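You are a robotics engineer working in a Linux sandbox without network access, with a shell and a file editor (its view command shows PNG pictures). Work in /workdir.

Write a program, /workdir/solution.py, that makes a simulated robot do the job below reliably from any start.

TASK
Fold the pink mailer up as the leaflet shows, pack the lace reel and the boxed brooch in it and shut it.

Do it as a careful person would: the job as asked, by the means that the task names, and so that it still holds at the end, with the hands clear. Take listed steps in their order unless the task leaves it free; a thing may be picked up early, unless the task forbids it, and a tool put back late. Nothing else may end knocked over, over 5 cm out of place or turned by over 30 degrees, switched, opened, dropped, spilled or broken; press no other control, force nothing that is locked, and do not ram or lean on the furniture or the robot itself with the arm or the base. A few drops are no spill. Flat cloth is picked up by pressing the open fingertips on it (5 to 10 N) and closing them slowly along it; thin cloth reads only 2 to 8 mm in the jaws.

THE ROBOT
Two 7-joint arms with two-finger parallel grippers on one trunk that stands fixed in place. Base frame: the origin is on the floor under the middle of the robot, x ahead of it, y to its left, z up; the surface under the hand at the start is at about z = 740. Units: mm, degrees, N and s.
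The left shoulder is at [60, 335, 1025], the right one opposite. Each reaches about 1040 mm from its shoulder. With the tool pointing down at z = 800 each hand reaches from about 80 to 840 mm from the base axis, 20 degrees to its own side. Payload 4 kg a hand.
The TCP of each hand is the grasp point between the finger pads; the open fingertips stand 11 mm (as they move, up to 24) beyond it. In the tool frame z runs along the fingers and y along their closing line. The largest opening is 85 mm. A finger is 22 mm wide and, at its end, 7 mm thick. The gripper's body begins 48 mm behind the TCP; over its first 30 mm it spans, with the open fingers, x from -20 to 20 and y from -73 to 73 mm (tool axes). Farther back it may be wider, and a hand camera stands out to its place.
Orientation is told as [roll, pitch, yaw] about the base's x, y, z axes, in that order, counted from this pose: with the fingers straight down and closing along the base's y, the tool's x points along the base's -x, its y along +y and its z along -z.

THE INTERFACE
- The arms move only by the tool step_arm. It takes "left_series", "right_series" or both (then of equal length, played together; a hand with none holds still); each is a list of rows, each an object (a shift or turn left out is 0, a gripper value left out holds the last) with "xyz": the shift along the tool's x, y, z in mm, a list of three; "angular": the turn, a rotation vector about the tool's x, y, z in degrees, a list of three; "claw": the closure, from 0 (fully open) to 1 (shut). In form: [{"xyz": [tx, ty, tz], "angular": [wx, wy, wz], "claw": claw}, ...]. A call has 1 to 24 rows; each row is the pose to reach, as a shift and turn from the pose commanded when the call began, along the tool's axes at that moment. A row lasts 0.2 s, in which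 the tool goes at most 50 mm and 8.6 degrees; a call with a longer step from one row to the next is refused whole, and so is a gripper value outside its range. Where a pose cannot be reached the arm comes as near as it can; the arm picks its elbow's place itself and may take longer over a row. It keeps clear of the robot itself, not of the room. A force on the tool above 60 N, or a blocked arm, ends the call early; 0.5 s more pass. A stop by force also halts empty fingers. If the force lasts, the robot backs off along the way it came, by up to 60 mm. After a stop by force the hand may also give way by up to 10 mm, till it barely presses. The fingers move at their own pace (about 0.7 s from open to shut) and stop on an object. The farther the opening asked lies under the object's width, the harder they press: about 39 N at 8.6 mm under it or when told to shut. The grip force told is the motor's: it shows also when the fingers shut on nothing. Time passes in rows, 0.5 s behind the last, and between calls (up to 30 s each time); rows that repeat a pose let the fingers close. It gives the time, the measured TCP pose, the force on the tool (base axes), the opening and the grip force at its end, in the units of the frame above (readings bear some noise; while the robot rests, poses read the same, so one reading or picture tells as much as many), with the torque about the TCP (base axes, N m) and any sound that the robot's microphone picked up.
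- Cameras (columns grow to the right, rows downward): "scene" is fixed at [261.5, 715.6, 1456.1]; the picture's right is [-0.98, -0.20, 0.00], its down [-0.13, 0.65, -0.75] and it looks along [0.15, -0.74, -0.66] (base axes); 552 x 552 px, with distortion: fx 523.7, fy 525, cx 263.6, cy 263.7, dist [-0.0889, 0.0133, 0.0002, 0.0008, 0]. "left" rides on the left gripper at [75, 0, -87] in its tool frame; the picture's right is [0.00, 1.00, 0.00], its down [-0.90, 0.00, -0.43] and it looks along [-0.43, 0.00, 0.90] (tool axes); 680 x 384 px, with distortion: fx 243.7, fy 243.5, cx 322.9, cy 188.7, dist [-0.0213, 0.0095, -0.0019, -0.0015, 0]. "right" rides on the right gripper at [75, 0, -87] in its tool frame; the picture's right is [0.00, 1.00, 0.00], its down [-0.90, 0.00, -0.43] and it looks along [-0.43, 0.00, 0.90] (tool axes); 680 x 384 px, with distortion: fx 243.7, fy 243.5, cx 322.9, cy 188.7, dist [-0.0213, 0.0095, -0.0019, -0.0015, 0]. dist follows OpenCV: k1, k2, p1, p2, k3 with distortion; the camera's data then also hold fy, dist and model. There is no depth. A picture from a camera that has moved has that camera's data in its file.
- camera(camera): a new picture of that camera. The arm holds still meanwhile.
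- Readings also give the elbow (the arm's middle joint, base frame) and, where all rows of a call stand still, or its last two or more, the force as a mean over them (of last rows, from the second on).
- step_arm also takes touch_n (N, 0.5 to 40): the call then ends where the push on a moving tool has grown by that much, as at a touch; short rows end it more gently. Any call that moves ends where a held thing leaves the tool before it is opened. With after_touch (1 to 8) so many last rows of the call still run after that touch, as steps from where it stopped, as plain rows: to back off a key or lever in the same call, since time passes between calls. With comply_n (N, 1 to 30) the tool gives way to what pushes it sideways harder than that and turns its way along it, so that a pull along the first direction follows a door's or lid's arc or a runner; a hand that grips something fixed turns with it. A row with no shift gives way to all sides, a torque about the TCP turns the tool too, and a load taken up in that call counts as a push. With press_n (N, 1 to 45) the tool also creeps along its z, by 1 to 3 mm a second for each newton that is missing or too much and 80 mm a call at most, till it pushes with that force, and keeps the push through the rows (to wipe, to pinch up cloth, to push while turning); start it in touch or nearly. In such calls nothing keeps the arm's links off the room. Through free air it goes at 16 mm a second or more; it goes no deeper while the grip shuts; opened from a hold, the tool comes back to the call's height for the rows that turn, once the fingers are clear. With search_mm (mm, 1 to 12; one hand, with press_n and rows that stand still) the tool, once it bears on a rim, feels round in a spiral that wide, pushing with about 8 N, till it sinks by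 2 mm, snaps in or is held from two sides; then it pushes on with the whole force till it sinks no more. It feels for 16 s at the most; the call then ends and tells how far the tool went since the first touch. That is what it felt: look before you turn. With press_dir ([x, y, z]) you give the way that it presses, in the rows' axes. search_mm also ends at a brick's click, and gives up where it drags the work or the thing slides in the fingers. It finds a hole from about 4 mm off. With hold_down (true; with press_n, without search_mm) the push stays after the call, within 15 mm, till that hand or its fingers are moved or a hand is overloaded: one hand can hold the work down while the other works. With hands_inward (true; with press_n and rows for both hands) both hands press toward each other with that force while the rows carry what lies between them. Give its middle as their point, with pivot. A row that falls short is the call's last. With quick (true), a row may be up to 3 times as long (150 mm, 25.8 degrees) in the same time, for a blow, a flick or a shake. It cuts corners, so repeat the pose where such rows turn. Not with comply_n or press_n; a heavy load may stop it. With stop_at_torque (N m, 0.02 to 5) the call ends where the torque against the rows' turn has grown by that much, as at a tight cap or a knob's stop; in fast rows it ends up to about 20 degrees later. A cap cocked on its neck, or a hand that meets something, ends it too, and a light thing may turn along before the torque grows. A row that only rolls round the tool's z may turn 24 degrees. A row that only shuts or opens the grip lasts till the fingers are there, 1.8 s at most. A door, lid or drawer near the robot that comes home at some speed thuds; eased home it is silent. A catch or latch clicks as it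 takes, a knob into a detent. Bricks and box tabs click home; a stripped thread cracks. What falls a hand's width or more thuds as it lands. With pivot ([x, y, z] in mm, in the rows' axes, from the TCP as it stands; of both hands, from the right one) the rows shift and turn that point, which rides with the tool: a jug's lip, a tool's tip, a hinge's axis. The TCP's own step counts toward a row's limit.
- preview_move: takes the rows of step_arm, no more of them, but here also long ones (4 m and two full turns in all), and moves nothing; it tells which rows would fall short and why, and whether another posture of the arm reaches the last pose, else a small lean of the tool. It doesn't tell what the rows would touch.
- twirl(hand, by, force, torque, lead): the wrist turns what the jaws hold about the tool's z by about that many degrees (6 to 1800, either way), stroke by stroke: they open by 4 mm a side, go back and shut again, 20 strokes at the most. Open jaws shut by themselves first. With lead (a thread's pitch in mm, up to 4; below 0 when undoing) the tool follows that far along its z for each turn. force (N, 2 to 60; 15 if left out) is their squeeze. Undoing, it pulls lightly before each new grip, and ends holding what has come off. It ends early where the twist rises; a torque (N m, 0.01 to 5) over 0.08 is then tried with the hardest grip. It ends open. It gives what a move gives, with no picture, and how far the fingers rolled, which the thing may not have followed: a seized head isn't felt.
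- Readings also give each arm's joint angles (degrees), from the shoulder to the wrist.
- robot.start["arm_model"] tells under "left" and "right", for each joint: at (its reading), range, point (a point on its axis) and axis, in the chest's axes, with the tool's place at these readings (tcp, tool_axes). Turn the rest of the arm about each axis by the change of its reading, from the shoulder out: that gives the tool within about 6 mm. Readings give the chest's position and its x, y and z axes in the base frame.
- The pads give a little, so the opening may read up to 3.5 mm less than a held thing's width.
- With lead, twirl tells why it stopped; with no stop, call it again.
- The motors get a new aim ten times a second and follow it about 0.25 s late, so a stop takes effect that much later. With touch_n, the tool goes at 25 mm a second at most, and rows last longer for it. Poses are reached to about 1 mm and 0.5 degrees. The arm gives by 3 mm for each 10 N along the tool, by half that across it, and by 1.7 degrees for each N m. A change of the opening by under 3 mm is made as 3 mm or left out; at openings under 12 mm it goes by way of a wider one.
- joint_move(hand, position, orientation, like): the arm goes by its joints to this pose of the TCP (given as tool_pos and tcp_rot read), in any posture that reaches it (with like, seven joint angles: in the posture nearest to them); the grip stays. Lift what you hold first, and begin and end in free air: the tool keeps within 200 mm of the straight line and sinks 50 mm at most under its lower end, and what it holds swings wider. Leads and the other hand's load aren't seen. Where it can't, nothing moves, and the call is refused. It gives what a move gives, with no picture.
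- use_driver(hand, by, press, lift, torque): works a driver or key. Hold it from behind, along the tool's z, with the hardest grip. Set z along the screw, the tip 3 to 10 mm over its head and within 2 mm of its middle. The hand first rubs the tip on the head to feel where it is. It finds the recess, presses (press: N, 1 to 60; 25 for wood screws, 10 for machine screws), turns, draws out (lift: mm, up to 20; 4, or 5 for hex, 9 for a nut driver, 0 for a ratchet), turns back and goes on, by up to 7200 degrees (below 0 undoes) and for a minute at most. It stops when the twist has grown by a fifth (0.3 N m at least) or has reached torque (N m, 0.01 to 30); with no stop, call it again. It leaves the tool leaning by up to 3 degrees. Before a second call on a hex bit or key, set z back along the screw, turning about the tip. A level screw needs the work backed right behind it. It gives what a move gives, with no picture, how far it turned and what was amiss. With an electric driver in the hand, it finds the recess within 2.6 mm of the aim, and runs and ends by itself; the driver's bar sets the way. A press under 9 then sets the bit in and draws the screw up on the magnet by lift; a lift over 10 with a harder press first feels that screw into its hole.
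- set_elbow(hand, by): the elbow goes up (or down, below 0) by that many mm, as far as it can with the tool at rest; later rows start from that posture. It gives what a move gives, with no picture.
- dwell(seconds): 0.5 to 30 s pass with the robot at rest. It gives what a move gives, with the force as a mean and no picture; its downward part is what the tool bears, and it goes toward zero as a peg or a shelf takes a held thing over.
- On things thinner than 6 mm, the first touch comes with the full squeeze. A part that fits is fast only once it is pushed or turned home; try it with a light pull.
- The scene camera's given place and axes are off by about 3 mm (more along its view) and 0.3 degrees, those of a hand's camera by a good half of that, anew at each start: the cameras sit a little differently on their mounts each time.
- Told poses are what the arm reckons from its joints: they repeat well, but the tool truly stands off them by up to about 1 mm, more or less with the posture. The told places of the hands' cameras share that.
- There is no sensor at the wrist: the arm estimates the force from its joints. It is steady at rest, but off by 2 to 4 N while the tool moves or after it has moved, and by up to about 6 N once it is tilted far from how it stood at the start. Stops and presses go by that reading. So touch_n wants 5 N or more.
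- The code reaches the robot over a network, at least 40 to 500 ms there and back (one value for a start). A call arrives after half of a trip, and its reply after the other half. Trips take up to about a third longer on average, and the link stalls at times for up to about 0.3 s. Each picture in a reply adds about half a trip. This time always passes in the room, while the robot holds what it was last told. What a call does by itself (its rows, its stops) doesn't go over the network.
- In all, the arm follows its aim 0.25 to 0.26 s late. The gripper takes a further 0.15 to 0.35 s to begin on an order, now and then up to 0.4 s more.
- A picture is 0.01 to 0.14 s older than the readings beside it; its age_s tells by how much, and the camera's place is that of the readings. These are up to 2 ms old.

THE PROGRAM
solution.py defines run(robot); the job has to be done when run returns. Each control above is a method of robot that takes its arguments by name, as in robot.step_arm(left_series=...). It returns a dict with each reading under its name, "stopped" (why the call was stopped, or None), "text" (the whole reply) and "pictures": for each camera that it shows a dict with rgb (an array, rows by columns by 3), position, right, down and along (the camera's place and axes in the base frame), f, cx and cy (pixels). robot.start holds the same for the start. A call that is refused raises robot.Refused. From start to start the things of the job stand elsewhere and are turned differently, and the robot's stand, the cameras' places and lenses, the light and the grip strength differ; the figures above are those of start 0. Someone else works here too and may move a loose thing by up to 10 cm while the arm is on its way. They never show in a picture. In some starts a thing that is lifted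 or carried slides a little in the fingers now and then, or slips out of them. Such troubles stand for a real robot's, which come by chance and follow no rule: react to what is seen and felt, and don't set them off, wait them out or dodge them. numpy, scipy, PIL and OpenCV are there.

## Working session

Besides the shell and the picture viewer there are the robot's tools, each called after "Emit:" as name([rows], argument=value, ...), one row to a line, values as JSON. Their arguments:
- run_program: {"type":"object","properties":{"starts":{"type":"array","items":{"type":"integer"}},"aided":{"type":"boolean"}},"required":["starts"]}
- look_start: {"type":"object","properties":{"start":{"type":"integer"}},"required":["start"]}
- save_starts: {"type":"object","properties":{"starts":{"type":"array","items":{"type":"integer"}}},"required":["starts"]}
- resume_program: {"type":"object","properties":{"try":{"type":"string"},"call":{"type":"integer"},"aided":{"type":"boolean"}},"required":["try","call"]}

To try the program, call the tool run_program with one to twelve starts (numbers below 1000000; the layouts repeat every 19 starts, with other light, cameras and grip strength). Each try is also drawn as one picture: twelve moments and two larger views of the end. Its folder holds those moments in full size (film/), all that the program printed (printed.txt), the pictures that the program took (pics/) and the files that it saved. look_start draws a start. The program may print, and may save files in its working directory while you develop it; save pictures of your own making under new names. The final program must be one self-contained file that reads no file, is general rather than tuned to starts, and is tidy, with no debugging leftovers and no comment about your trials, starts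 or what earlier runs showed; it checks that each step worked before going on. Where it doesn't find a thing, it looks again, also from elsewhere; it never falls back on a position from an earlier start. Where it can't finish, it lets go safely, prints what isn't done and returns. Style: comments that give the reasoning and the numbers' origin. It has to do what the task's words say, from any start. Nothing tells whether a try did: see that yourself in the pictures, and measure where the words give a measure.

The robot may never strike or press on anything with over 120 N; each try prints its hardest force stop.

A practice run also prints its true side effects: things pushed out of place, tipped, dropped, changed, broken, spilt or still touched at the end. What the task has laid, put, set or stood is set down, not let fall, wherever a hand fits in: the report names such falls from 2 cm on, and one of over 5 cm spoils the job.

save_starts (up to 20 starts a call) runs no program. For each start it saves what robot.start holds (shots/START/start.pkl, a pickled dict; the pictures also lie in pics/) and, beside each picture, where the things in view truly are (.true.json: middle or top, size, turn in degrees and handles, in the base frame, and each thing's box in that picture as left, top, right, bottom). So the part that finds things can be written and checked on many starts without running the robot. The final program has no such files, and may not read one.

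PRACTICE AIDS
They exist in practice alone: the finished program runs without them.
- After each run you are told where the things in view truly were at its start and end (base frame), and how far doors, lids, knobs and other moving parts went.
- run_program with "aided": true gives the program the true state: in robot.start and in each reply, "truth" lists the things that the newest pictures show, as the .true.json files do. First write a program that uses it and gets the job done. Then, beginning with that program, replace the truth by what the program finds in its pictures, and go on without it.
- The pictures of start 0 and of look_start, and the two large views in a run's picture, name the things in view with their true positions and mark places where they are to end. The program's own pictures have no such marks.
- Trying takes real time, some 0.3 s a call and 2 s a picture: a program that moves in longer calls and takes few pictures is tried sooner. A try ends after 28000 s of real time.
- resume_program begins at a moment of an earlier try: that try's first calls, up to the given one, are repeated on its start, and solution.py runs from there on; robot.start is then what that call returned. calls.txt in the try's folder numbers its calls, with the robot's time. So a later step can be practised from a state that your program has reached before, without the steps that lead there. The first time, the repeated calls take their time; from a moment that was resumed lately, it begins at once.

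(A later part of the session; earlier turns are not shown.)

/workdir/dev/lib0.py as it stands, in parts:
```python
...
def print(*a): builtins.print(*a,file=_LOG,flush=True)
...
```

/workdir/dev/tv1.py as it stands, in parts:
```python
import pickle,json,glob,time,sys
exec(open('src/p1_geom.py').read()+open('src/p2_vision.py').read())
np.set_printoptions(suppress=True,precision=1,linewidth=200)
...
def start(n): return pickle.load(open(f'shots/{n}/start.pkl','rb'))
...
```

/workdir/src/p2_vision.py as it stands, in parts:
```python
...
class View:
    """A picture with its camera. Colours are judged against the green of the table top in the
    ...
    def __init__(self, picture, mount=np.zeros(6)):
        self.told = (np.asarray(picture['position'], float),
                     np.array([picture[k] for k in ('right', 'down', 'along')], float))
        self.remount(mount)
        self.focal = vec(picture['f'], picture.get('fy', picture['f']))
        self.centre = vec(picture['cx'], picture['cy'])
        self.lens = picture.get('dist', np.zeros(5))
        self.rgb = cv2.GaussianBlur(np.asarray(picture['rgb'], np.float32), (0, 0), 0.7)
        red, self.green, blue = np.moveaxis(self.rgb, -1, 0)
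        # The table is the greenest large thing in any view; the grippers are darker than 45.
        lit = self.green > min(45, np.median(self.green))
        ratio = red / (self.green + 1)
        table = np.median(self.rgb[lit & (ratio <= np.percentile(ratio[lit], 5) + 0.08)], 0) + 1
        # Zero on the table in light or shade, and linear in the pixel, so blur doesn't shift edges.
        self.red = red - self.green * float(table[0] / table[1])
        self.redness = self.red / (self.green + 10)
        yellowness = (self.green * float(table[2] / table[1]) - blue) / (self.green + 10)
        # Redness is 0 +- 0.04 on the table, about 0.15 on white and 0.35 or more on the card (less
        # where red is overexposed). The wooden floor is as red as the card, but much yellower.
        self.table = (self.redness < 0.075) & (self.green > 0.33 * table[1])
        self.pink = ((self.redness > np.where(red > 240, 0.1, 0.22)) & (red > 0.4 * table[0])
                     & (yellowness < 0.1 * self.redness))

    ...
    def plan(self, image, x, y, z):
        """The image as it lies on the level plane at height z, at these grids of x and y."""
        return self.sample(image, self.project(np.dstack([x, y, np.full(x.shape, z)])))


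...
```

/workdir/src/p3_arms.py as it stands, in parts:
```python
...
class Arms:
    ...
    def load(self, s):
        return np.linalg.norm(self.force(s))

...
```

Emit:
run_program(starts=[0,4,11,14], aided=true)

```text
start 0: the program ran to its end; ended at 350 s after 162 calls; force stops 0; side effects: none; picture: runs/057_start0/film.png
truly, at the start (base frame, mm): pink mailer middle [376.0, -24.0, 741.0], turned -91.0 degrees; lace reel middle [366.0, 316.0, 749.0], turned -76.0 degrees; pink mailer inside top [380.0, -24.0, 743.0], turned -91.0 degrees; boxed brooch middle [427.0, -339.0, 749.0], turned 124.0 degrees; pink mailer right back ear middle [455.0, -128.0, 741.0], turned to 0.0 degrees (shut 90.0, open 0.0); pink mailer right inner wall middle [373.0, -208.0, 741.0], turned to -0.0 degrees (shut 90.0, open 0.0); pink mailer right lid wing middle [538.0, -122.0, 741.0], turned to 0.0 degrees (shut 90.0, open 0.0); pink mailer right wall top middle [373.0, -174.0, 741.0], turned to -0.0 degrees (shut 90.0, open 0.0); pink mailer left inner wall middle [379.0, 160.0, 741.0], turned to -0.0 degrees (shut 90.0, open 0.0); pink mailer left wall top middle [378.0, 126.0, 741.0], turned to -0.0 degrees (shut 90.0, open 0.0); pink mailer left back ear middle [459.0, 77.0, 741.0], turned to 0.0 degrees (shut 90.0, open 0.0); pink mailer left outer wall middle [378.0, 91.0, 741.0], turned to -0.0 degrees (shut 90.0, open 0.0); pink mailer right outer wall middle [374.0, -139.0, 741.0], turned to -0.0 degrees (shut 90.0, open 0.0); pink mailer left lid wing middle [542.0, 68.0, 741.0], turned to 0.0 degrees (shut 90.0, open 0.0); pink mailer left front ear middle [296.0, 80.0, 741.0], turned to -0.0 degrees (shut 90.0, open 0.0); pink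 mailer back wall middle [459.0, -26.0, 741.0], turned to -0.0 degrees (shut 90.0, open 0.0)
truly, at the end (base frame, mm): pink mailer middle [416.0, -5.0, 741.0], turned -92.0 degrees; pink mailer right wall top middle [413.0, -85.0, 804.0], turned to 92.3 degrees (shut 90.0, open 0.0); pink mailer left wall top middle [420.0, 75.0, 804.0], turned to 94.3 degrees (shut 90.0, open 0.0); pink mailer right outer wall middle [413.0, -89.0, 773.0], turned to 89.6 degrees (shut 90.0, open 0.0); pink mailer left outer wall middle [420.0, 78.0, 773.0], turned to 89.6 degrees (shut 90.0, open 0.0); pink mailer right lid wing middle [411.0, -73.0, 791.0], turned to 100.8 degrees (shut 90.0, open 0.0); pink mailer left lid wing middle [417.0, 62.0, 792.0], turned to 103.2 degrees (shut 90.0, open 0.0); pink mailer lid middle [418.0, -5.0, 814.0], turned to 78.6 degrees (shut 90.0, open 0.0); pink mailer tuck flap middle [368.0, -3.0, 795.0], turned to 99.1 degrees (shut 90.0, open 0.0); pink mailer front wall middle [364.0, -3.0, 773.0], turned to 89.3 degrees (shut 90.0, open 0.0); pink mailer back wall middle [467.0, -7.0, 773.0], turned to 90.8 degrees (shut 90.0, open 0.0); mailer leaflet middle [792.0, -9.0, 873.0], turned -96.0 degrees
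truly, parts that move: pink mailer right back ear turns from 90 (shut) to 0 (open) degrees: 0 at the start, 0 to 162.1 on the way, 89.5 at the end; pink mailer right inner wall turns from 90 (shut) to 0 (open) degrees: -0 at the start, -0 to 110.8 on the way, 87.1 at the end; pink mailer right lid wing turns from 90 (shut) to 0 (open) degrees: 0 at the start, -0.3 to 171.3 on the way, 100.8 at the end; pink mailer right wall top turns from 90 (shut) to 0 (open) degrees: -0 at the start, -0 to 99.2 on the way, 92.3 at the end; pink mailer left inner wall turns from 90 (shut) to 0 (open) degrees: -0 at the start, -0 to 110 on the way, 85 at the end; pink mailer left wall top turns from 90 (shut) to 0 (open) degrees: -0 at the start, -0 to 99.3 on the way, 94.3 at the end; pink mailer left back ear turns from 90 (shut) to 0 (open) degrees: 0 at the start, 0 to 157.9 on the way, 89.5 at the end; pink mailer left outer wall turns from 90 (shut) to 0 (open) degrees: -0 at the start, -0 to 90.4 on the way, 89.6 at the end
FAILED shut_lid

start 4: the program ran to its end; ended at 60 s after 20 calls; force stops 0; side effects: none; picture: runs/057_start4/film.png
truly, at the start (base frame, mm): pink mailer middle [507.0, -117.0, 741.0], turned -54.0 degrees; lace reel middle [497.0, 167.0, 749.0], turned -171.0 degrees; pink mailer inside top [510.0, -114.0, 743.0], turned -54.0 degrees; boxed brooch middle [546.0, -477.0, 749.0], turned 76.0 degrees; pink mailer left inner wall middle [399.0, 32.0, 741.0], turned to -0.0 degrees (shut 90.0, open 0.0); pink mailer left wall top middle [419.0, 5.0, 741.0], turned to -0.0 degrees (shut 90.0, open 0.0); pink mailer left back ear middle [513.0, 14.0, 741.0], turned to 0.0 degrees (shut 90.0, open 0.0); pink mailer left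 outer wall middle [440.0, -24.0, 741.0], turned to -0.0 degrees (shut 90.0, open 0.0); pink mailer right inner wall middle [615.0, -265.0, 741.0], turned to -0.0 degrees (shut 90.0, open 0.0); pink mailer left lid wing middle [584.0, 57.0, 741.0], turned to 0.0 degrees (shut 90.0, open 0.0); pink mailer right front ear middle [501.0, -248.0, 741.0], turned to -0.0 degrees (shut 90.0, open 0.0); pink mailer right wall top middle [595.0, -238.0, 741.0], turned to -0.0 degrees (shut 90.0, open 0.0); pink mailer left front ear middle [381.0, -82.0, 741.0], turned to -0.0 degrees (shut 90.0, open 0.0); pink mailer back wall middle [575.0, -68.0, 741.0], turned to -0.0 degrees (shut 90.0, open 0.0); pink mailer right outer wall middle [575.0, -210.0, 741.0], turned to -0.0 degrees (shut 90.0, open 0.0); pink mailer lid middle [640.0, -20.0, 741.0], turned to -0.0 degrees (shut 90.0, open 0.0)
truly, at the end (base frame, mm): pink mailer middle [468.0, -152.0, 742.0], turned -88.0 degrees; lace reel middle [497.0, 167.0, 749.0], turned -171.0 degrees; pink mailer inside top [472.0, -151.0, 743.0], turned -88.0 degrees; boxed brooch middle [546.0, -477.0, 749.0], turned 76.0 degrees; pink mailer right back ear middle [553.0, -251.0, 742.0], turned to 0.0 degrees (shut 90.0, open 0.0); pink mailer front wall middle [385.0, -154.0, 742.0], turned to -0.0 degrees (shut 90.0, open 0.0); pink mailer left front ear middle [383.0, -52.0, 742.0], turned to 0.0 degrees (shut 90.0, open 0.0); pink mailer right lid wing middle [635.0, -241.0, 742.0], turned to 0.0 degrees (shut 90.0, open 0.0); pink mailer back wall middle [551.0, -149.0, 742.0], turned to 0.0 degrees (shut 90.0, open 0.0); pink mailer right outer wall middle [471.0, -266.0, 742.0], turned to 0.0 degrees (shut 90.0, open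 0.0); pink mailer lid middle [632.0, -146.0, 741.0], turned to 0.0 degrees (shut 90.0, open 0.0); pink mailer right wall top middle [473.0, -301.0, 742.0], turned to 0.0 degrees (shut 90.0, open 0.0); pink mailer right inner wall middle [474.0, -335.0, 742.0], turned to 0.0 degrees (shut 90.0, open 0.0); pink mailer right front ear middle [389.0, -257.0, 742.0], turned to 0.0 degrees (shut 90.0, open 0.0); pink mailer left outer wall middle [464.0, -37.0, 742.0], turned to -0.0 degrees (shut 90.0, open 0.0); pink mailer left wall top middle [462.0, -2.0, 742.0], turned to 0.3 degrees (shut 90.0, open 0.0)
truly, parts that move: pink mailer left inner wall turns from 90 (shut) to 0 (open) degrees: -0 at the start, -0 to -0 on the way, -0 at the end; pink mailer left wall top turns from 90 (shut) to 0 (open) degrees: -0 at the start, -0 to 0.3 on the way, 0.3 at the end; pink mailer left back ear turns from 90 (shut) to 0 (open) degrees: 0 at the start, 0 to 0 on the way, 0 at the end; pink mailer left outer wall turns from 90 (shut) to 0 (open) degrees: -0 at the start, -0 to -0 on the way, -0 at the end; pink mailer right inner wall turns from 90 (shut) to 0 (open) degrees: -0 at the start, -0 to -0 on the way, 0 at the end; pink mailer left lid wing turns from 90 (shut) to 0 (open) degrees: 0 at the start, 0 to 0 on the way, 0 at the end; pink mailer right front ear turns from 90 (shut) to 0 (open) degrees: -0 at the start, -0 to -0 on the way, 0 at the end; pink mailer right wall top turns from 90 (shut) to 0 (open) degrees: -0 at the start, -0 to -0 on the way, 0 at the end
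FAILED a hand did not get where it was sent

start 11: the program ran to its end; ended at 282 s after 138 calls; force stops 0; side effects: mailer lid is still touched; mailer left dust is still touched; picture: runs/057_start11/film.png
truly, at the start (base frame, mm): pink mailer middle [477.0, 93.0, 741.0], turned -88.0 degrees; lace reel middle [453.0, 445.0, 749.0], turned -85.0 degrees; pink mailer inside top [481.0, 93.0, 743.0], turned -88.0 degrees; boxed brooch middle [527.0, -248.0, 749.0], turned -107.0 degrees; pink mailer right inner wall middle [482.0, -90.0, 741.0], turned to -0.0 degrees (shut 90.0, open 0.0); pink mailer left inner wall middle [471.0, 277.0, 741.0], turned to -0.0 degrees (shut 90.0, open 0.0); pink mailer right wall top middle [481.0, -57.0, 741.0], turned to -0.0 degrees (shut 90.0, open 0.0); pink mailer left wall top middle [472.0, 243.0, 741.0], turned to -0.0 degrees (shut 90.0, open 0.0); pink mailer right outer wall middle [480.0, -22.0, 741.0], turned to -0.0 degrees (shut 90.0, open 0.0); pink mailer right back ear middle [561.0, -7.0, 741.0], turned to 0.0 degrees (shut 90.0, open 0.0); pink mailer left outer wall middle [473.0, 208.0, 741.0], turned to -0.0 degrees (shut 90.0, open 0.0); pink mailer left back ear middle [555.0, 198.0, 741.0], turned to 0.0 degrees (shut 90.0, open 0.0); pink mailer right front ear middle [398.0, -12.0, 741.0], turned to -0.0 degrees (shut 90.0, open 0.0); pink mailer right lid wing middle [644.0, 3.0, 741.0], turned to 0.0 degrees (shut 90.0, open 0.0); pink mailer left front ear middle [392.0, 193.0, 741.0], turned to -0.0 degrees (shut 90.0, open 0.0); pink mailer left lid wing middle [638.0, 193.0, 741.0], turned to 0.0 degrees (shut 90.0, open 0.0)
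truly, at the end (base frame, mm): pink mailer middle [449.0, 80.0, 742.0], turned -91.0 degrees; lace reel middle [464.0, 108.0, 752.0], turned -84.0 degrees; pink mailer inside top [453.0, 80.0, 743.0], turned -91.0 degrees; boxed brooch middle [440.0, 45.0, 752.0], turned -91.0 degrees; pink mailer left lid wing middle [499.0, 128.0, 854.0], turned to 172.0 degrees (shut 90.0, open 0.0); pink mailer right lid wing middle [477.0, 11.0, 855.0], turned to 99.1 degrees (shut 90.0, open 0.0); pink mailer lid middle [501.0, 79.0, 854.0], turned to -0.4 degrees (shut 90.0, open 0.0); pink mailer right wall top middle [448.0, 0.0, 804.0], turned to 93.8 degrees (shut 90.0, open 0.0); pink mailer left wall top middle [451.0, 160.0, 804.0], turned to 93.4 degrees (shut 90.0, open 0.0); pink mailer tuck flap middle [502.0, 79.0, 932.0], turned to -0.0 degrees (shut 90.0, open 0.0); pink mailer right outer wall middle [448.0, -4.0, 773.0], turned to 89.6 degrees (shut 90.0, open 0.0); pink mailer left inner wall middle [450.0, 156.0, 773.0], turned to 85.9 degrees (shut 90.0, open 0.0); pink mailer left outer wall middle [451.0, 163.0, 773.0], turned to 89.6 degrees (shut 90.0, open 0.0); pink mailer right back ear middle [477.0, -1.0, 772.0], turned to 89.4 degrees (shut 90.0, open 0.0); pink mailer right inner wall middle [448.0, 4.0, 773.0], turned to 85.5 degrees (shut 90.0, open 0.0); pink mailer right front ear middle [419.0, 0.0, 772.0], turned to 89.4 degrees (shut 90.0, open 0.0)
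truly, parts that move: pink mailer right inner wall turns from 90 (shut) to 0 (open) degrees: -0 at the start, -0 to 108.1 on the way, 85.5 at the end; pink mailer left inner wall turns from 90 (shut) to 0 (open) degrees: -0 at the start, -0 to 110.7 on the way, 85.9 at the end; pink mailer right wall top turns from 90 (shut) to 0 (open) degrees: -0 at the start, -0 to 99.2 on the way, 93.8 at the end; pink mailer left wall top turns from 90 (shut) to 0 (open) degrees: -0 at the start, -0 to 99.1 on the way, 93.4 at the end; pink mailer right outer wall turns from 90 (shut) to 0 (open) degrees: -0 at the start, -0 to 90.4 on the way, 89.6 at the end; pink mailer right back ear turns from 90 (shut) to 0 (open) degrees: 0 at the start, -0.2 to 162.5 on the way, 89.4 at the end; pink mailer left outer wall turns from 90 (shut) to 0 (open) degrees: -0 at the start, -0 to 90.3 on the way, 89.6 at the end; pink mailer left back ear turns from 90 (shut) to 0 (open) degrees: 0 at the start, 0 to 161.7 on the way, 89.4 at the end
FAILED a move was stopped: stopped in row 8 (right hand): the arm was blocked (upper arm on something outside); the commanded pose is now the measured one

start 14: the program ran to its end; ended at 39 s after 21 calls; force stops 0; side effects: none; picture: runs/057_start14/film.png
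truly, at the start (base frame, mm): pink mailer middle [547.0, -11.0, 741.0], turned -58.0 degrees; lace reel middle [544.0, 324.0, 749.0], turned 21.0 degrees; pink mailer inside top [550.0, -9.0, 743.0], turned -58.0 degrees; boxed brooch middle [564.0, -288.0, 749.0], turned 7.0 degrees; pink mailer left inner wall middle [451.0, 145.0, 741.0], turned to -0.0 degrees (shut 90.0, open 0.0); pink mailer left wall top middle [468.0, 116.0, 741.0], turned to -0.0 degrees (shut 90.0, open 0.0); pink mailer left back ear middle [563.0, 119.0, 741.0], turned to 0.0 degrees (shut 90.0, open 0.0); pink mailer left outer wall middle [487.0, 87.0, 741.0], turned to -0.0 degrees (shut 90.0, open 0.0); pink mailer right front ear middle [531.0, -142.0, 741.0], turned to -0.0 degrees (shut 90.0, open 0.0); pink mailer left lid wing middle [637.0, 156.0, 741.0], turned to 0.0 degrees (shut 90.0, open 0.0); pink mailer right outer wall middle [607.0, -109.0, 741.0], turned to -0.0 degrees (shut 90.0, open 0.0); pink mailer right wall top middle [625.0, -139.0, 741.0], turned to -0.0 degrees (shut 90.0, open 0.0); pink mailer left front ear middle [424.0, 33.0, 741.0], turned to -0.0 degrees (shut 90.0, open 0.0); pink mailer right inner wall middle [643.0, -168.0, 741.0], turned to -0.0 degrees (shut 90.0, open 0.0); pink mailer front wall middle [477.0, -55.0, 741.0], turned to 0.0 degrees (shut 90.0, open 0.0); pink mailer back wall middle [618.0, 32.0, 741.0], turned to -0.0 degrees (shut 90.0, open 0.0)
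truly, at the end (base frame, mm): pink mailer middle [471.0, 14.0, 742.0], turned -86.0 degrees; lace reel middle [544.0, 324.0, 749.0], turned 21.0 degrees; pink mailer inside top [475.0, 14.0, 743.0], turned -86.0 degrees; boxed brooch middle [564.0, -288.0, 749.0], turned 7.0 degrees; pink mailer back wall middle [554.0, 19.0, 742.0], turned to 0.0 degrees (shut 90.0, open 0.0); pink mailer lid middle [636.0, 24.0, 742.0], turned to 0.0 degrees (shut 90.0, open 0.0); pink mailer front wall middle [389.0, 9.0, 742.0], turned to -0.4 degrees (shut 90.0, open 0.0); pink mailer left back ear middle [546.0, 121.0, 742.0], turned to -0.0 degrees (shut 90.0, open 0.0); pink mailer left lid wing middle [630.0, 119.0, 742.0], turned to 0.0 degrees (shut 90.0, open 0.0); pink mailer right front ear middle [396.0, -93.0, 742.0], turned to 0.0 degrees (shut 90.0, open 0.0); pink mailer right back ear middle [559.0, -83.0, 742.0], turned to 0.0 degrees (shut 90.0, open 0.0); pink mailer right lid wing middle [641.0, -71.0, 742.0], turned to 0.0 degrees (shut 90.0, open 0.0); pink mailer left outer wall middle [464.0, 129.0, 742.0], turned to -0.0 degrees (shut 90.0, open 0.0); pink mailer tuck flap middle [713.0, 29.0, 742.0], turned to 0.0 degrees (shut 90.0, open 0.0); pink mailer left front ear middle [384.0, 111.0, 742.0], turned to 0.0 degrees (shut 90.0, open 0.0); pink mailer left wall top middle [462.0, 164.0, 742.0], turned to 0.1 degrees (shut 90.0, open 0.0)
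truly, parts that move: pink mailer left inner wall turns from 90 (shut) to 0 (open) degrees: -0 at the start, -0 to -0 on the way, 0 at the end; pink mailer left wall top turns from 90 (shut) to 0 (open) degrees: -0 at the start, -0 to 0.1 on the way, 0.1 at the end; pink mailer left back ear turns from 90 (shut) to 0 (open) degrees: 0 at the start, 0 to 0 on the way, -0 at the end; pink mailer left outer wall turns from 90 (shut) to 0 (open) degrees: -0 at the start, -0 to -0 on the way, -0 at the end; pink mailer right front ear turns from 90 (shut) to 0 (open) degrees: -0 at the start, -0 to -0 on the way, 0 at the end; pink mailer left lid wing turns from 90 (shut) to 0 (open) degrees: 0 at the start, 0 to 0 on the way, 0 at the end; pink mailer right outer wall turns from 90 (shut) to 0 (open) degrees: -0 at the start, -0 to -0 on the way, -0 at the end; pink mailer right wall top turns from 90 (shut) to 0 (open) degrees: -0 at the start, -0 to -0 on the way, 0 at the end
FAILED a hand did not get where it was sent
```

```bash
cd /workdir; dev/L 057_start0 | tail -32 | cut -c1-260; echo; dev/L 057_start4 | cut -c1-420; echo; dev/L 057_start14 | tail -14| cut -c1-420; echo; dev/L 057_start11 | tail -22 | cut -c1-300
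```

```text
136 t288 swing_flap:906 l F1,2,15 e5 g6 r F-3,2,4 e0 g0    
137 t291 swing_flap:907 r F1,3,4 e0 g0 [427 -4 -3 t0] rlw=99  
138 t293 fold_wing:1185 r F-1,2,2 e1 g0    
   sight [-2.4 -0.1  1.7] +- [0.4 0.5 0.4] n176 rlw 96(99)
140 t297 tuck_in:1210 r F2,4,9 e4 g0 [424 -2 -5 t0] tf=88  
141 t300 swing:1208 l F1,2,4 e2 g6 r F-2,3,10 e3 g0 [425 -4 -4 t0] l=34 tf=100  
142 t302 swing:1208 l F4,4,2 e2 g6 r F-3,2,5 e1 g0 [429 -6 -1 t1] l=61 tf=110  
143 t303 swing:1208 l F4,3,2 e2 g6 r F-2,2,5 e1 g0 [428 -6 -1 t1] l=63 tf=107  
144 t306 tuck_in:1223 r F0,1,6 e3 g0 [426 -5 -2 t0]   
145 t307 tuck_in:1224 l F1,4,-1 e2 g16  llw=157  
146 t309 tuck_in:1225 l F0,2,-1 e2 g16 [425 -4 -2 t0] l=65 llw=103 tf=105  
147 t311 shut_lid:1233 r F0,1,6 e12 g0 [423 -5 -2 t0] l=78 tf=100  STOP stopped in row 2 (right hand): the force on the tool changed by as much as was a
148 t313 shut_lid:1234 r F0,0,10 e0 g0 z103.8    
149 t317 shut_lid:1235 l F0,3,-2 e2 g16 r F0,0,9 e0 g0    
150 t318 shut_lid:1236 r F3,0,12 e3 g0  bw=91  
151 t321 shut_lid:1237 l F-1,3,0 e1 g0 r F0,3,5 e2 g0 [420 -5 -2 t0]   
152 t325 shut_lid:1238 l F0,2,0 e1 g0 r F0,2,3 e0 g0    
   sight [-1.4  0.9 -0.4] +- [0.2 0.4 0.2] n255 l 77(78)
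!! shut_lid did not work
155 t336 shut_lid:1233 r F-1,0,6 e13 g0    STOP stopped in row 6 (right hand): the force on the tool changed by as much as was a
156 t338 shut_lid:1234 r F-1,-1,10 e1 g0 z104.1    
157 t342 shut_lid:1235 l F-1,2,-1 e1 g0 r F-1,0,9 e0 g0  rlw=100  
158 t343 shut_lid:1236 r F2,1,10 e3 g0    
159 t345 shut_lid:1237 l F-1,3,-2 e1 g0 r F0,2,4 e3 g0 [416 -5 -2 t0]   
160 t349 shut_lid:1238 l F-1,3,-1 e1 g0 r F0,2,4 e0 g0    
   sight [-1.1  0.2 -0.3] +- [0.2 0.4 0.2] n337 l 77(79)
!! shut_lid did not work
Traceback (most recent call last):
<run_path>.Failed: shut_lid


/workdir/runs/057_start4
1 t2 survey:657 l F3,-1,2 e1 g85 r F0,-1,-1 e1 g85 [507 -117 36 t0]   
2 t19 take_posture:598 l F2,0,0 e0 g85 r F1,-1,0 e297 g85    
   edge [  0.  379.7] {'round': array([492., 168.,   0.]), 'square': array([ 544., -479.,  -15.])}
5 t27 place_blank:742 l F0,0,-1 e1 g0 r F0,-2,1 e2 g0    
8 t35 place_blank:750 l F1,1,0 e1 g0 r F1,-1,0 e1 g0 [530 -129 32 t0]   
11 t40 place_blank:742 l F1,0,-1 e1 g0 r F0,-1,0 e1 g0    
14 t48 place_blank:750 l F1,0,0 e1 g0 r F0,-2,0 e1 g0 [468 -152 2 t0]   
17 t54 calibrate_ca:761 l F0,1,1 e1 g0 r F2,-2,1 e1 g0    
   mounts {1: array([-0.5,  2.2, -2.7, -0.1,  0.2,  0.4]), -1: array([-0.6,  0.1,  0.9,  0.1, -0.1,  0.1])} lifter 1
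20 t60 crease_back:797 l F1,0,1 e74 g0 J[61 41 -3 94 16 41 97]  r F2,-2,0 e85 g0 J[ -21  100 -121   55   74  117  175]     
 "solution.py", line 797, in crease_back
    arms.move({holder: [self.holding(88, y, z, 50) for y, z in ((60, 60), (10, 25), (10, 5))],
               lifter: [self.lifting(x, z, 12) for x, z in ((-128, 50), (-122, 25), (-119, -20))]})
               ^^^^^^^^^^^^^^^^^^^^^^^^^^^^^^^^^^^^^^^^^^^^^^^^^^^^^^^^^^^^^^^^^^^^^^^^^^^^^^^^^^^^
    return self.play(rows, **options)
           ~~~~~~~~~^^^^^^^^^^^^^^^^^
    raise Failed('a hand did not get where it was sent')
<run_path>.Failed: a hand did not get where it was sent


17 t33 crease_back:803 l F1,1,-2 e2 g0 r F2,0,0 e22 g0 J[ 20  38 -30  77  19  71 132]     
18 t35 crease_back:805 r F1,1,1 e22 g0 J[ 22  32 -31  94  18  59 124]     
   sight [ 1.  -0.5 -0.5] +- [0.2 0.2 0.1] n421 bw -1(0) l 1(0) fw -2(-0)
!! crease_back did not work
21 t39 crease_back:797 l F2,0,0 e23 g0 J[   1  105 -134   49   92  112  176]  r F1,-1,1 e67 g0 J[ 44  32 -15 119  40  28  91]     
 "solution.py", line 797, in crease_back
    arms.move({holder: [self.holding(88, y, z, 50) for y, z in ((60, 60), (10, 25), (10, 5))],
               lifter: [self.lifting(x, z, 12) for x, z in ((-128, 50), (-122, 25), (-119, -20))]})
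               ^^^^^^^^^^^^^^^^^^^^^^^^^^^^^^^^^^^^^^^^^^^^^^^^^^^^^^^^^^^^^^^^^^^^^^^^^^^^^^^^^^^^
    return self.play(rows, **options)
           ~~~~~~~~~^^^^^^^^^^^^^^^^^
    raise Failed('a hand did not get where it was sent')
<run_path>.Failed: a hand did not get where it was sent


   sight [-0.9  0.2 -0.1] +- [0.2 0.3 0.2] n209 l 1(0)
125 t250 hold_lid:1151 r F-1,0,2 e1 g36    
126 t253 hold_lid:1152 r F-2,0,2 e1 g3    
127 t254 hold_lid:1156 r F-1,-3,14 e1 g3 z118.6    
128 t255 hold_wing:1166 l F1,-1,1 e1 g0    
129 t258 swing_flap:903 l F0,3,1 e1 g0 [449 77 2 t0] llw=139  
130 t261 swing_flap:907 l F2,0,1 e2 g0 [450 77 2 t0] llw=72  
131 t264 hold_wing:1168 l F1,2,2 e1 g50 [450 78 2 t0] llw=123  
132 t266 hold_wing:1169 l F3,-1,2 e2 g6 [451 79 1 t0] llw=172  
133 t268 hold_wing:1174 l F2,0,14 e2 g6 z129.4    
134 t269 fold_wing:1181 r F-2,1,2 e3 g30    
135 t271 fold_wing:1182 r F1,0,3 e1 g30    
136 t274 swing_flap:903 r F-3,-1,3 e2 g0 [449 81 -1 t1] rlw=172  
137 t278 swing_flap:906 l F3,-1,15 e5 g6 r F-3,-1,3 e1 g0    
138 t282 swing_flap:907 r F-1,0,2 e38 g0 [449 80 -1 t0] rlw=99  STOP stopped in row 8 (right hand): the arm was blocked (upper arm on something outsi
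^^^^^^^^^^^^^^^^^^^^^^^^^^^^^^^^^^^^^^^
    arms.move({s: [*(behind(angle) for angle in angles[:3:-1] + [100]), at(21, crease_y + 26), at(21, 145, 8)]}, mm=30)
    return self.play(rows, **options)
           ~~~~~~~~~^^^^^^^^^^^^^^^^^
    raise Failed('a move was stopped: ' + stopped)
<run_path>.Failed: a move was stopped: stopped in row 8 (right hand): the arm was blocked (upper arm on something outside); the commanded pose is now the measured one
```

```bash
cd /workdir && dev/L 057_start0 | grep -E "true|fit|==|!!|NEAR|J\[" | cut -c1-200; dev/L 057_start14 | head -22 | cut -c1-300;  dev/L 057_start11 | grep -E "true|fit|!!|NEAR|J\[|lifter" | cut -c1-200; tail -3 runs/057_start11/calls.txt | cut -c1-300; python - <<'EOF'
import pickle,numpy as np
S=pickle.load(open('/workdir/shots/0/start.pkl','rb'))
print(S['arm_model']['right'])
EOF
```

```text
90 t195 roll_side:989 l F0,-1,1 e8 g0 J[ 47  26   5 117  16  28 125]     
   fit round 0.88 [365. 316.   0.] [366.0, 316.0, 749.0]
   fit round 0.84 [365. 317.   0.] [366.0, 316.0, 749.0]
   fit round 0.89 [444.9  23.9   0. ] [445.0, 24.0, 752.0]
    lace reel true [13. 30. 12.] -135.0 0 seen [14. 30.  0.] 0.0
    boxed brooch true [  -5. -333.    9.] 124.0 0 seen [  -5.3 -332.9    0. ] 33.0
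   fit square 0.84 [ 426. -339.   35.] [427.0, -339.0, 749.0]
   fit square 0.71 [ 426. -339.   35.] [427.0, -339.0, 749.0]
   fit square 0.87 [424.9 -43.1  -1. ] [424.0, -42.0, 752.0]
    lace reel true [13. 30. 12.] -135.0 0 seen [14. 30.  0.] 0.0
    boxed brooch true [ -8. -36.  12.] -180.0 0 seen [ -6. -37.   0.] -1.0
!! shut_lid did not work
!! shut_lid did not work
/workdir/runs/057_start14
1 t1 survey:657 l F2,0,0 e1 g85 r F-1,1,1 e1 g85 [547 -11 32 t0]   
   edge [  0.2 380.8] {'round': array([543., 316.,   0.]), 'square': array([ 561., -291.,    7.])}
4 t8 place_blank:742 l F2,0,-2 e1 g0 r F1,-1,1 e0 g0    
7 t14 place_blank:750 l F0,0,0 e0 g0 r F1,-2,2 e1 g0 [470 14 3 t0]   
10 t18 calibrate_ca:761 l F0,0,-1 e1 g0 r F0,0,1 e1 g0    
   mounts {1: array([ 1. ,  1.6, -0.3, -0.1,  0. ,  0.1]), -1: array([ 0.6,  1.2, -2.3,  0. , -0.2,  0.2])} lifter -1
13 t24 crease_back:797 l F0,1,-1 e13 g0 J[   1  105 -133   49   92  111  176]  r F1,-1,1 e22 g0 J[ 48  38 -10 120  48  21  83]     
14 t25 crease_back:799 l F1,1,0 e6 g0 z34.4    
15 t28 crease_back:800 r F1,-1,0 e23 g0 J[ 42  29 -17 116  44  33  90]  [471 14 4 t0]   
16 t31 crease_back:801 r F1,0,2 e23 g0 J[ 22  28 -32  93  16  64 125]     
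17 t33 crease_back:803 l F1,1,-2 e2 g0 r F2,0,0 e22 g0 J[ 20  38 -30  77  19  71 132]     
18 t35 crease_back:805 r F1,1,1 e22 g0 J[ 22  32 -31  94  18  59 124]     
   sight [ 1.  -0.5 -0.5] +- [0.2 0.2 0.1] n421 bw -1(0) l 1(0) fw -2(-0)
!! crease_back did not work
21 t39 crease_back:797 l F2,0,0 e23 g0 J[   1  105 -134   49   92  112  176]  r F1,-1,1 e67 g0 J[ 44  32 -15 119  40  28  91]     
 "solution.py", line 797, in crease_back
    arms.move({holder: [self.holding(88, y, z, 50) for y, z in ((60, 60), (10, 25), (10, 5))],
               lifter: [self.lifting(x, z, 12) for x, z in ((-128, 50), (-122, 25), (-119, -20))]})
               ^^^^^^^^^^^^^^^^^^^^^^^^^^^^^^^^^^^^^^^^^^^^^^^^^^^^^^^^^^^^^^^^^^^^^^^^^^^^^^^^^^^^
    return self.play(rows, **options)
           ~~~~~~~~~^^^^^^^^^^^^^^^^^
   mounts {1: array([-0.7,  3.1, -0. , -0.1,  0.1,  0.2]), -1: array([-0.7,  1.1, -1.8,  0. , -0. ,  0.2])} lifter -1
18 t50 crease_back:803 l F1,0,0 e7 g0 J[ -51   91 -108  103   61   79  132]  r F0,2,0 e1 g0 [429 78 2 t40] bw=40  
62 t138 roll_side:989 l F0,-1,-1 e7 g0 J[-18  64 -92 121  82  82  75]     
91 t196 roll_side:989 r F1,0,1 e8 g0 J[ 51  32   5 104  15  35 122]     
   fit round 0.85 [453. 444.   0.] [453.0, 445.0, 749.0]
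   fit round 0.83 [453. 445.   0.] [453.0, 445.0, 749.0]
   fit round 0.91 [466.1 106.4   0. ] [465.0, 107.0, 752.0]
    lace reel true [14.5 28.8 12. ] -83.0 0 seen [16.5 27.7  0. ] 0.0
    boxed brooch true [  70.3 -327.3    9. ] -107.0 0 seen [  68.2 -327.6    0. ] -17.0
   fit square 0.82 [ 527. -249.  -17.] [527.0, -248.0, 749.0]
   fit square 0.66 [ 527. -249.  -17.] [527.0, -248.0, 749.0]
   fit square 0.92 [443.1  42.4   1. ] [443.0, 43.0, 752.0]
    lace reel true [14.5 28.8 12. ] -83.0 0 seen [16.5 27.7  0. ] 0.0
    boxed brooch true [ -8.6 -34.9  12. ] -89.0 0 seen [ -7.6 -35.9   0. ] 1.0
136 274.5 s step_arm
137 278.3 s dwell
138 281.5 s step_arm
{'at': [-23.87, 29.66, -58.56, 84.54, 25.38, 79.98, 144.22], 'range': [[-175.0, 175.0], [-126.0, 126.0], [-175.0, 175.0], [2.0, 145.0], [-175.0, 175.0], [-117.0, 117.0], [-175.0, 175.0]], 'point': [[60.0, -330.0, -128.4], [57.8, -334.9, 0.0], [150.4, -382.9, 182.8], [242.7, -420.0, 368.3], [406.3, -295.2, 334.7], [490.9, -234.2, 316.3], [490.7, -234.0, 148.8]], 'axis': [[0.0, 0.0, 1.0], [0.4046, 0.9145, 0.0], [-0.4525, 0.2002, -0.869], [-0.467, 0.777, 0.4222], [-0.7993, -0.5751, 0.1742], [-0.584, 0.8118, 0.0002], [0.0002, -0.0001, 1.0]], 'slides': [False, False, False, False, False, False, False], 'tcp': [490.7, -234.0, 6.8], 'tool_axes': [[-1.0, 0.0009, 0.0002], [0.0009, 1.0, 0.0001], [-0.0002, 0.0001, -1.0]]}
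```

View /workdir/runs/057_start11/film.png

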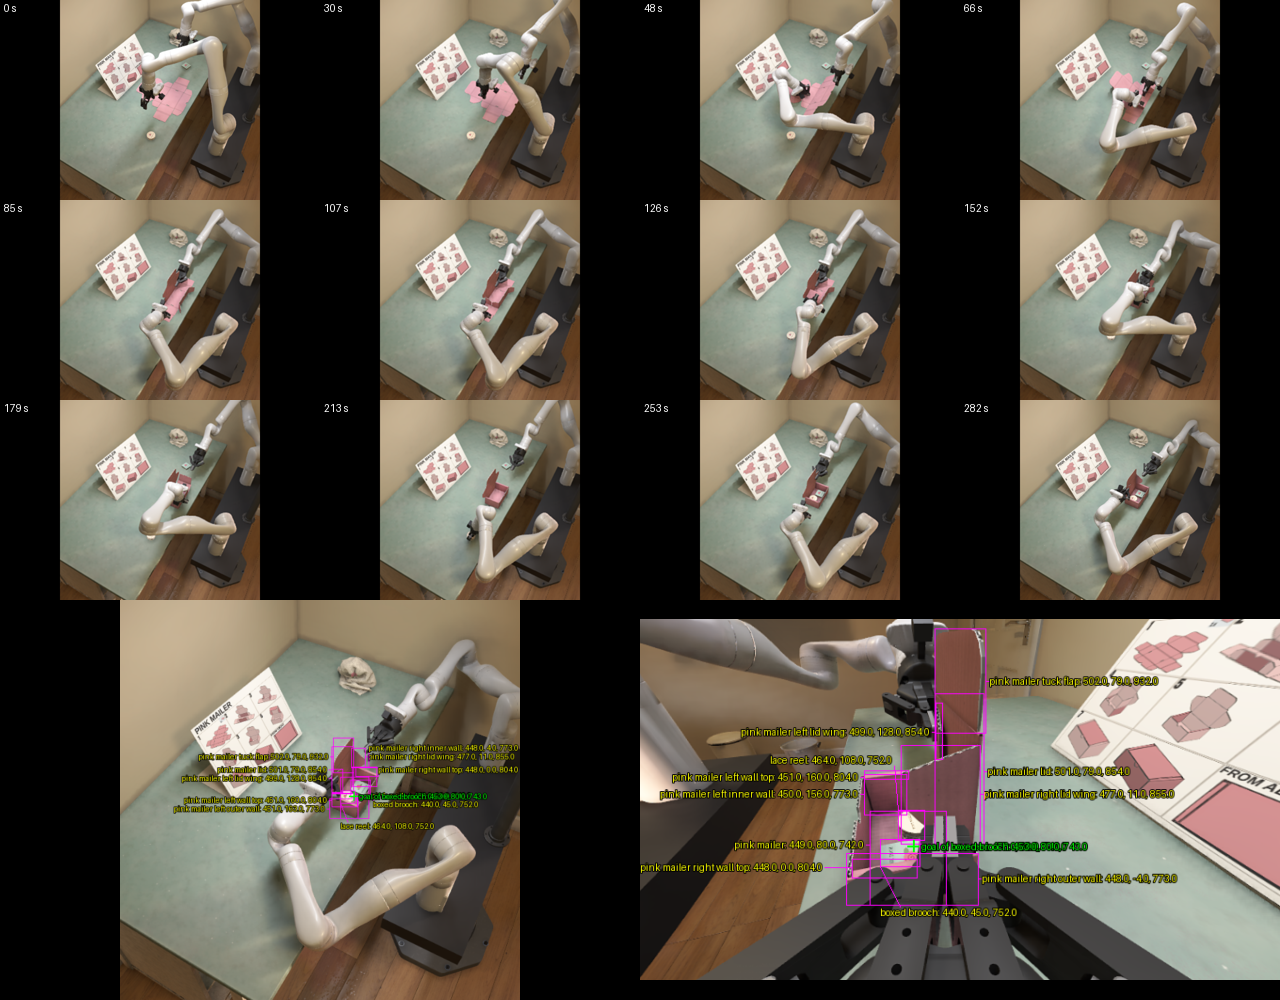

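```bash
cd /workdir && ls runs/057_start11/film runs/057_start11/pics | head -60; python - <<'EOF'
import cv2,glob,numpy as np
f=sorted(glob.glob('/workdir/runs/057_start11/film/*.png'))
ims=[cv2.imread(x) for x in f]
print([i.shape for i in ims])
c=[cv2.resize(i[0:280,272:552],None,fx=2,fy=2,interpolation=cv2.INTER_CUBIC) for i in (ims[5],ims[10],ims[11])]
cv2.imwrite('/workdir/v/a.png',np.hstack(c))
EOF
```

```text
runs/057_start11/film:
00_0s.png
01_30s.png
02_48s.png
03_66s.png
04_85s.png
05_107s.png
06_126s.png
07_152s.png
08_179s.png
09_213s.png
10_253s.png
11_282s.png

runs/057_start11/pics:
000_left.json
000_left.png
000_right.json
000_right.png
000_scene.json
000_scene.png
004_left.json
004_left.png
005_right.json
005_right.png
008_left.json
008_left.png
009_right.json
009_right.png
012_left.json
012_left.png
013_right.json
013_right.png
015_left.json
015_left.png
016_right.json
016_right.png
026_left.json
026_left.png
027_right.json
027_right.png
038_right.json
038_right.png
051_left.json
051_left.png
062_left.json
062_left.png
071_left.json
071_left.png
088_right.json
088_right.png
098_right.json
098_right.png
107_right.json
107_right.png
120_left.json
120_left.png
121_right.json
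121_right.png
123_left.json
[(400, 640, 3), (400, 640, 3), (400, 640, 3), (400, 640, 3), (400, 640, 3), (400, 640, 3), (400, 640, 3), (400, 640, 3), (400, 640, 3), (400, 640, 3), (400, 640, 3), (400, 640, 3)]
```

View /workdir/v/a.png

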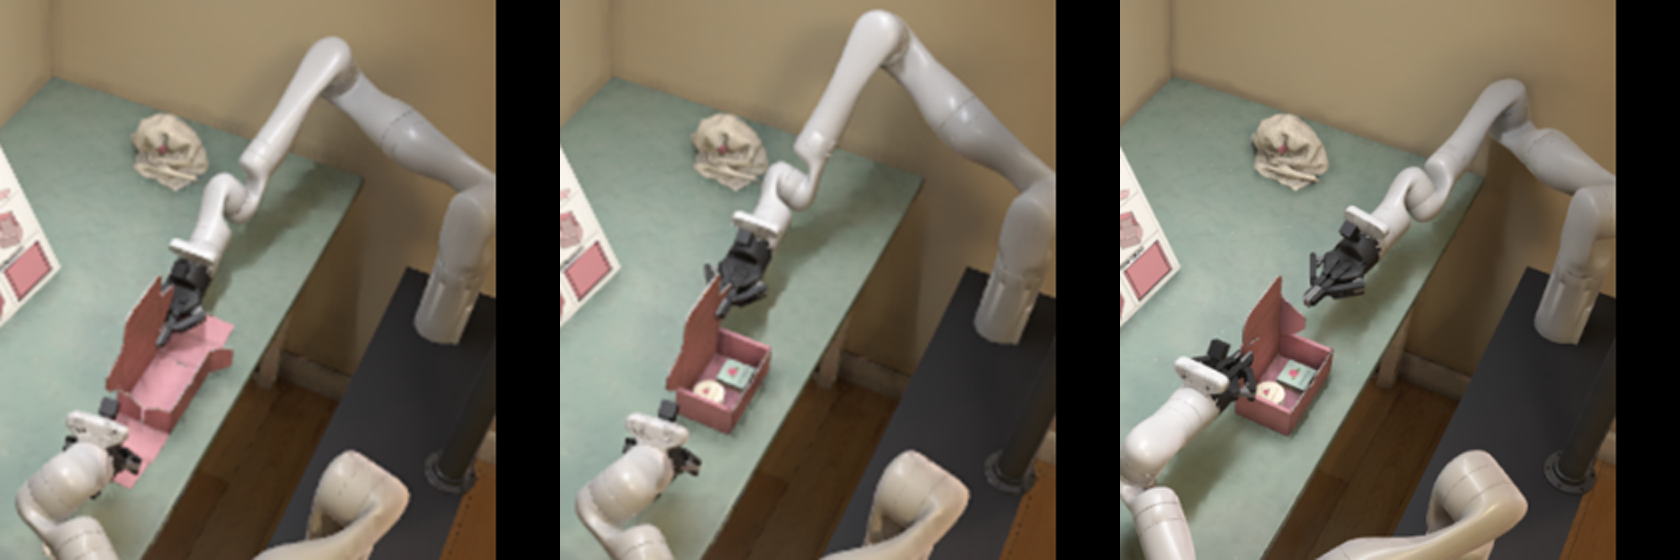

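```bash
cd /workdir && ls shots | tr '\n' ' '; cat dev/tv1.py | head -30; cat > /tmp/w.py <<'EOF'
import pickle,numpy as np,cv2
exec(open('src/p1_geom.py').read()); exec(open('src/p2_vision.py').read())
rows=[]
for n in range(19):
    S=pickle.load(open('shots/%d/start.pkl'%n,'rb'))
    x,y=np.meshgrid(np.arange(1200,50,-8.),np.arange(1200,-1200,-8.),indexing='ij')
    im=np.zeros(x.shape+(3,))
    for k in ('left','right','scene'):
        v=View(S['pictures'][k]); p=v.plan(v.rgb,x,y,740); m=p.sum(2)>0
        if k=='scene': im[m]=p[m]
        else: im[m&(im.sum(2)==0)]=p[m&(im.sum(2)==0)]
    im=np.ascontiguousarray(im[...,::-1].astype(np.uint8))
    for yy in (-800,-600,0,600,800): cv2.line(im,(int((1200-yy)/8),0),(int((1200-yy)/8),20),(0,0,255),1);cv2.line(im,(int((1200-yy)/8),125),(int((1200-yy)/8),144),(0,0,255),1)
    cv2.putText(im,'%d cam%+d'%(n,S['pictures']['scene']['position'][1]),(2,140),0,.4,(255,255,255),1)
    rows.append(im)
rows.append(rows[0]*0)
cv2.imwrite('v/a.png',np.vstack([np.hstack(rows[i:i+4]) for i in range(0,20,4)]))
EOF
python /tmp/w.py
```

```text
0 1 10 11 12 13 14 15 16 17 18 2 3 4 5 6 7 8 9 import pickle,json,glob,time,sys
exec(open('src/p1_geom.py').read()+open('src/p2_vision.py').read())
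np.set_printoptions(suppress=True,precision=1,linewidth=200)
def truth(n):
    T={}
    for f in glob.glob(f'shots/{n}/pics/*.true.json'):
        for t in json.load(open(f))['things']: T[t['name']]=t
    return T
def start(n): return pickle.load(open(f'shots/{n}/start.pkl','rb'))
def overlay(v,frame,angles,sc=2):
    im=cv2.resize(v.rgb[:,:,::-1].astype(np.uint8),None,fx=sc,fy=sc,interpolation=cv2.INTER_CUBIC)
    px=v.project(rim_points(frame,angles)); i,n=silhouette(v,px)
    e=card_edges(v,px[i],n,2) if len(i) else []
    for p,d in zip(px[i],e):
        cv2.circle(im,tuple(np.round((p+.5)*sc-.5).astype(int).tolist()),1,(0,0,255) if np.isnan(d) else (255,0,0) if abs(d)<1 else (0,255,255),-1)
    return im
def classes(v):
    im=v.rgb[:,:,::-1].astype(np.uint8)//2; im[v.pink]=(255,0,255); im[v.table]=(0,160,0); return im
if __name__=='__main__':
    for n in range(19):
        s=start(n); T=truth(n); m=T['pink mailer']; vs={k:View(p) for k,p in s['pictures'].items()}
        t0=time.time(); F=find_blank(list(vs.values())); t1=time.time()
        tr=vec(*m['centre'][:2],m['yaw']+90); err=lambda F: vec(F.x-tr[0],F.y-tr[1],wrap(F.yaw-tr[2]))
        out=[]
        for k,v in vs.items():
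            f=Sighting([v],F,{}); out.append('%s %s n%d'%(k[0],err(f.frame),f.support))
            if k!='scene': cv2.imwrite(f'v/c_{n}_{k}.png',classes(v))
            cv2.imwrite(f'v/o_{n}_{k}.png',overlay(v,f.frame,{}))
        print(n,err(F),' | '.join(out),'%.1f %.1f'%(t1-t0,(time.time()-t1)/3))
```

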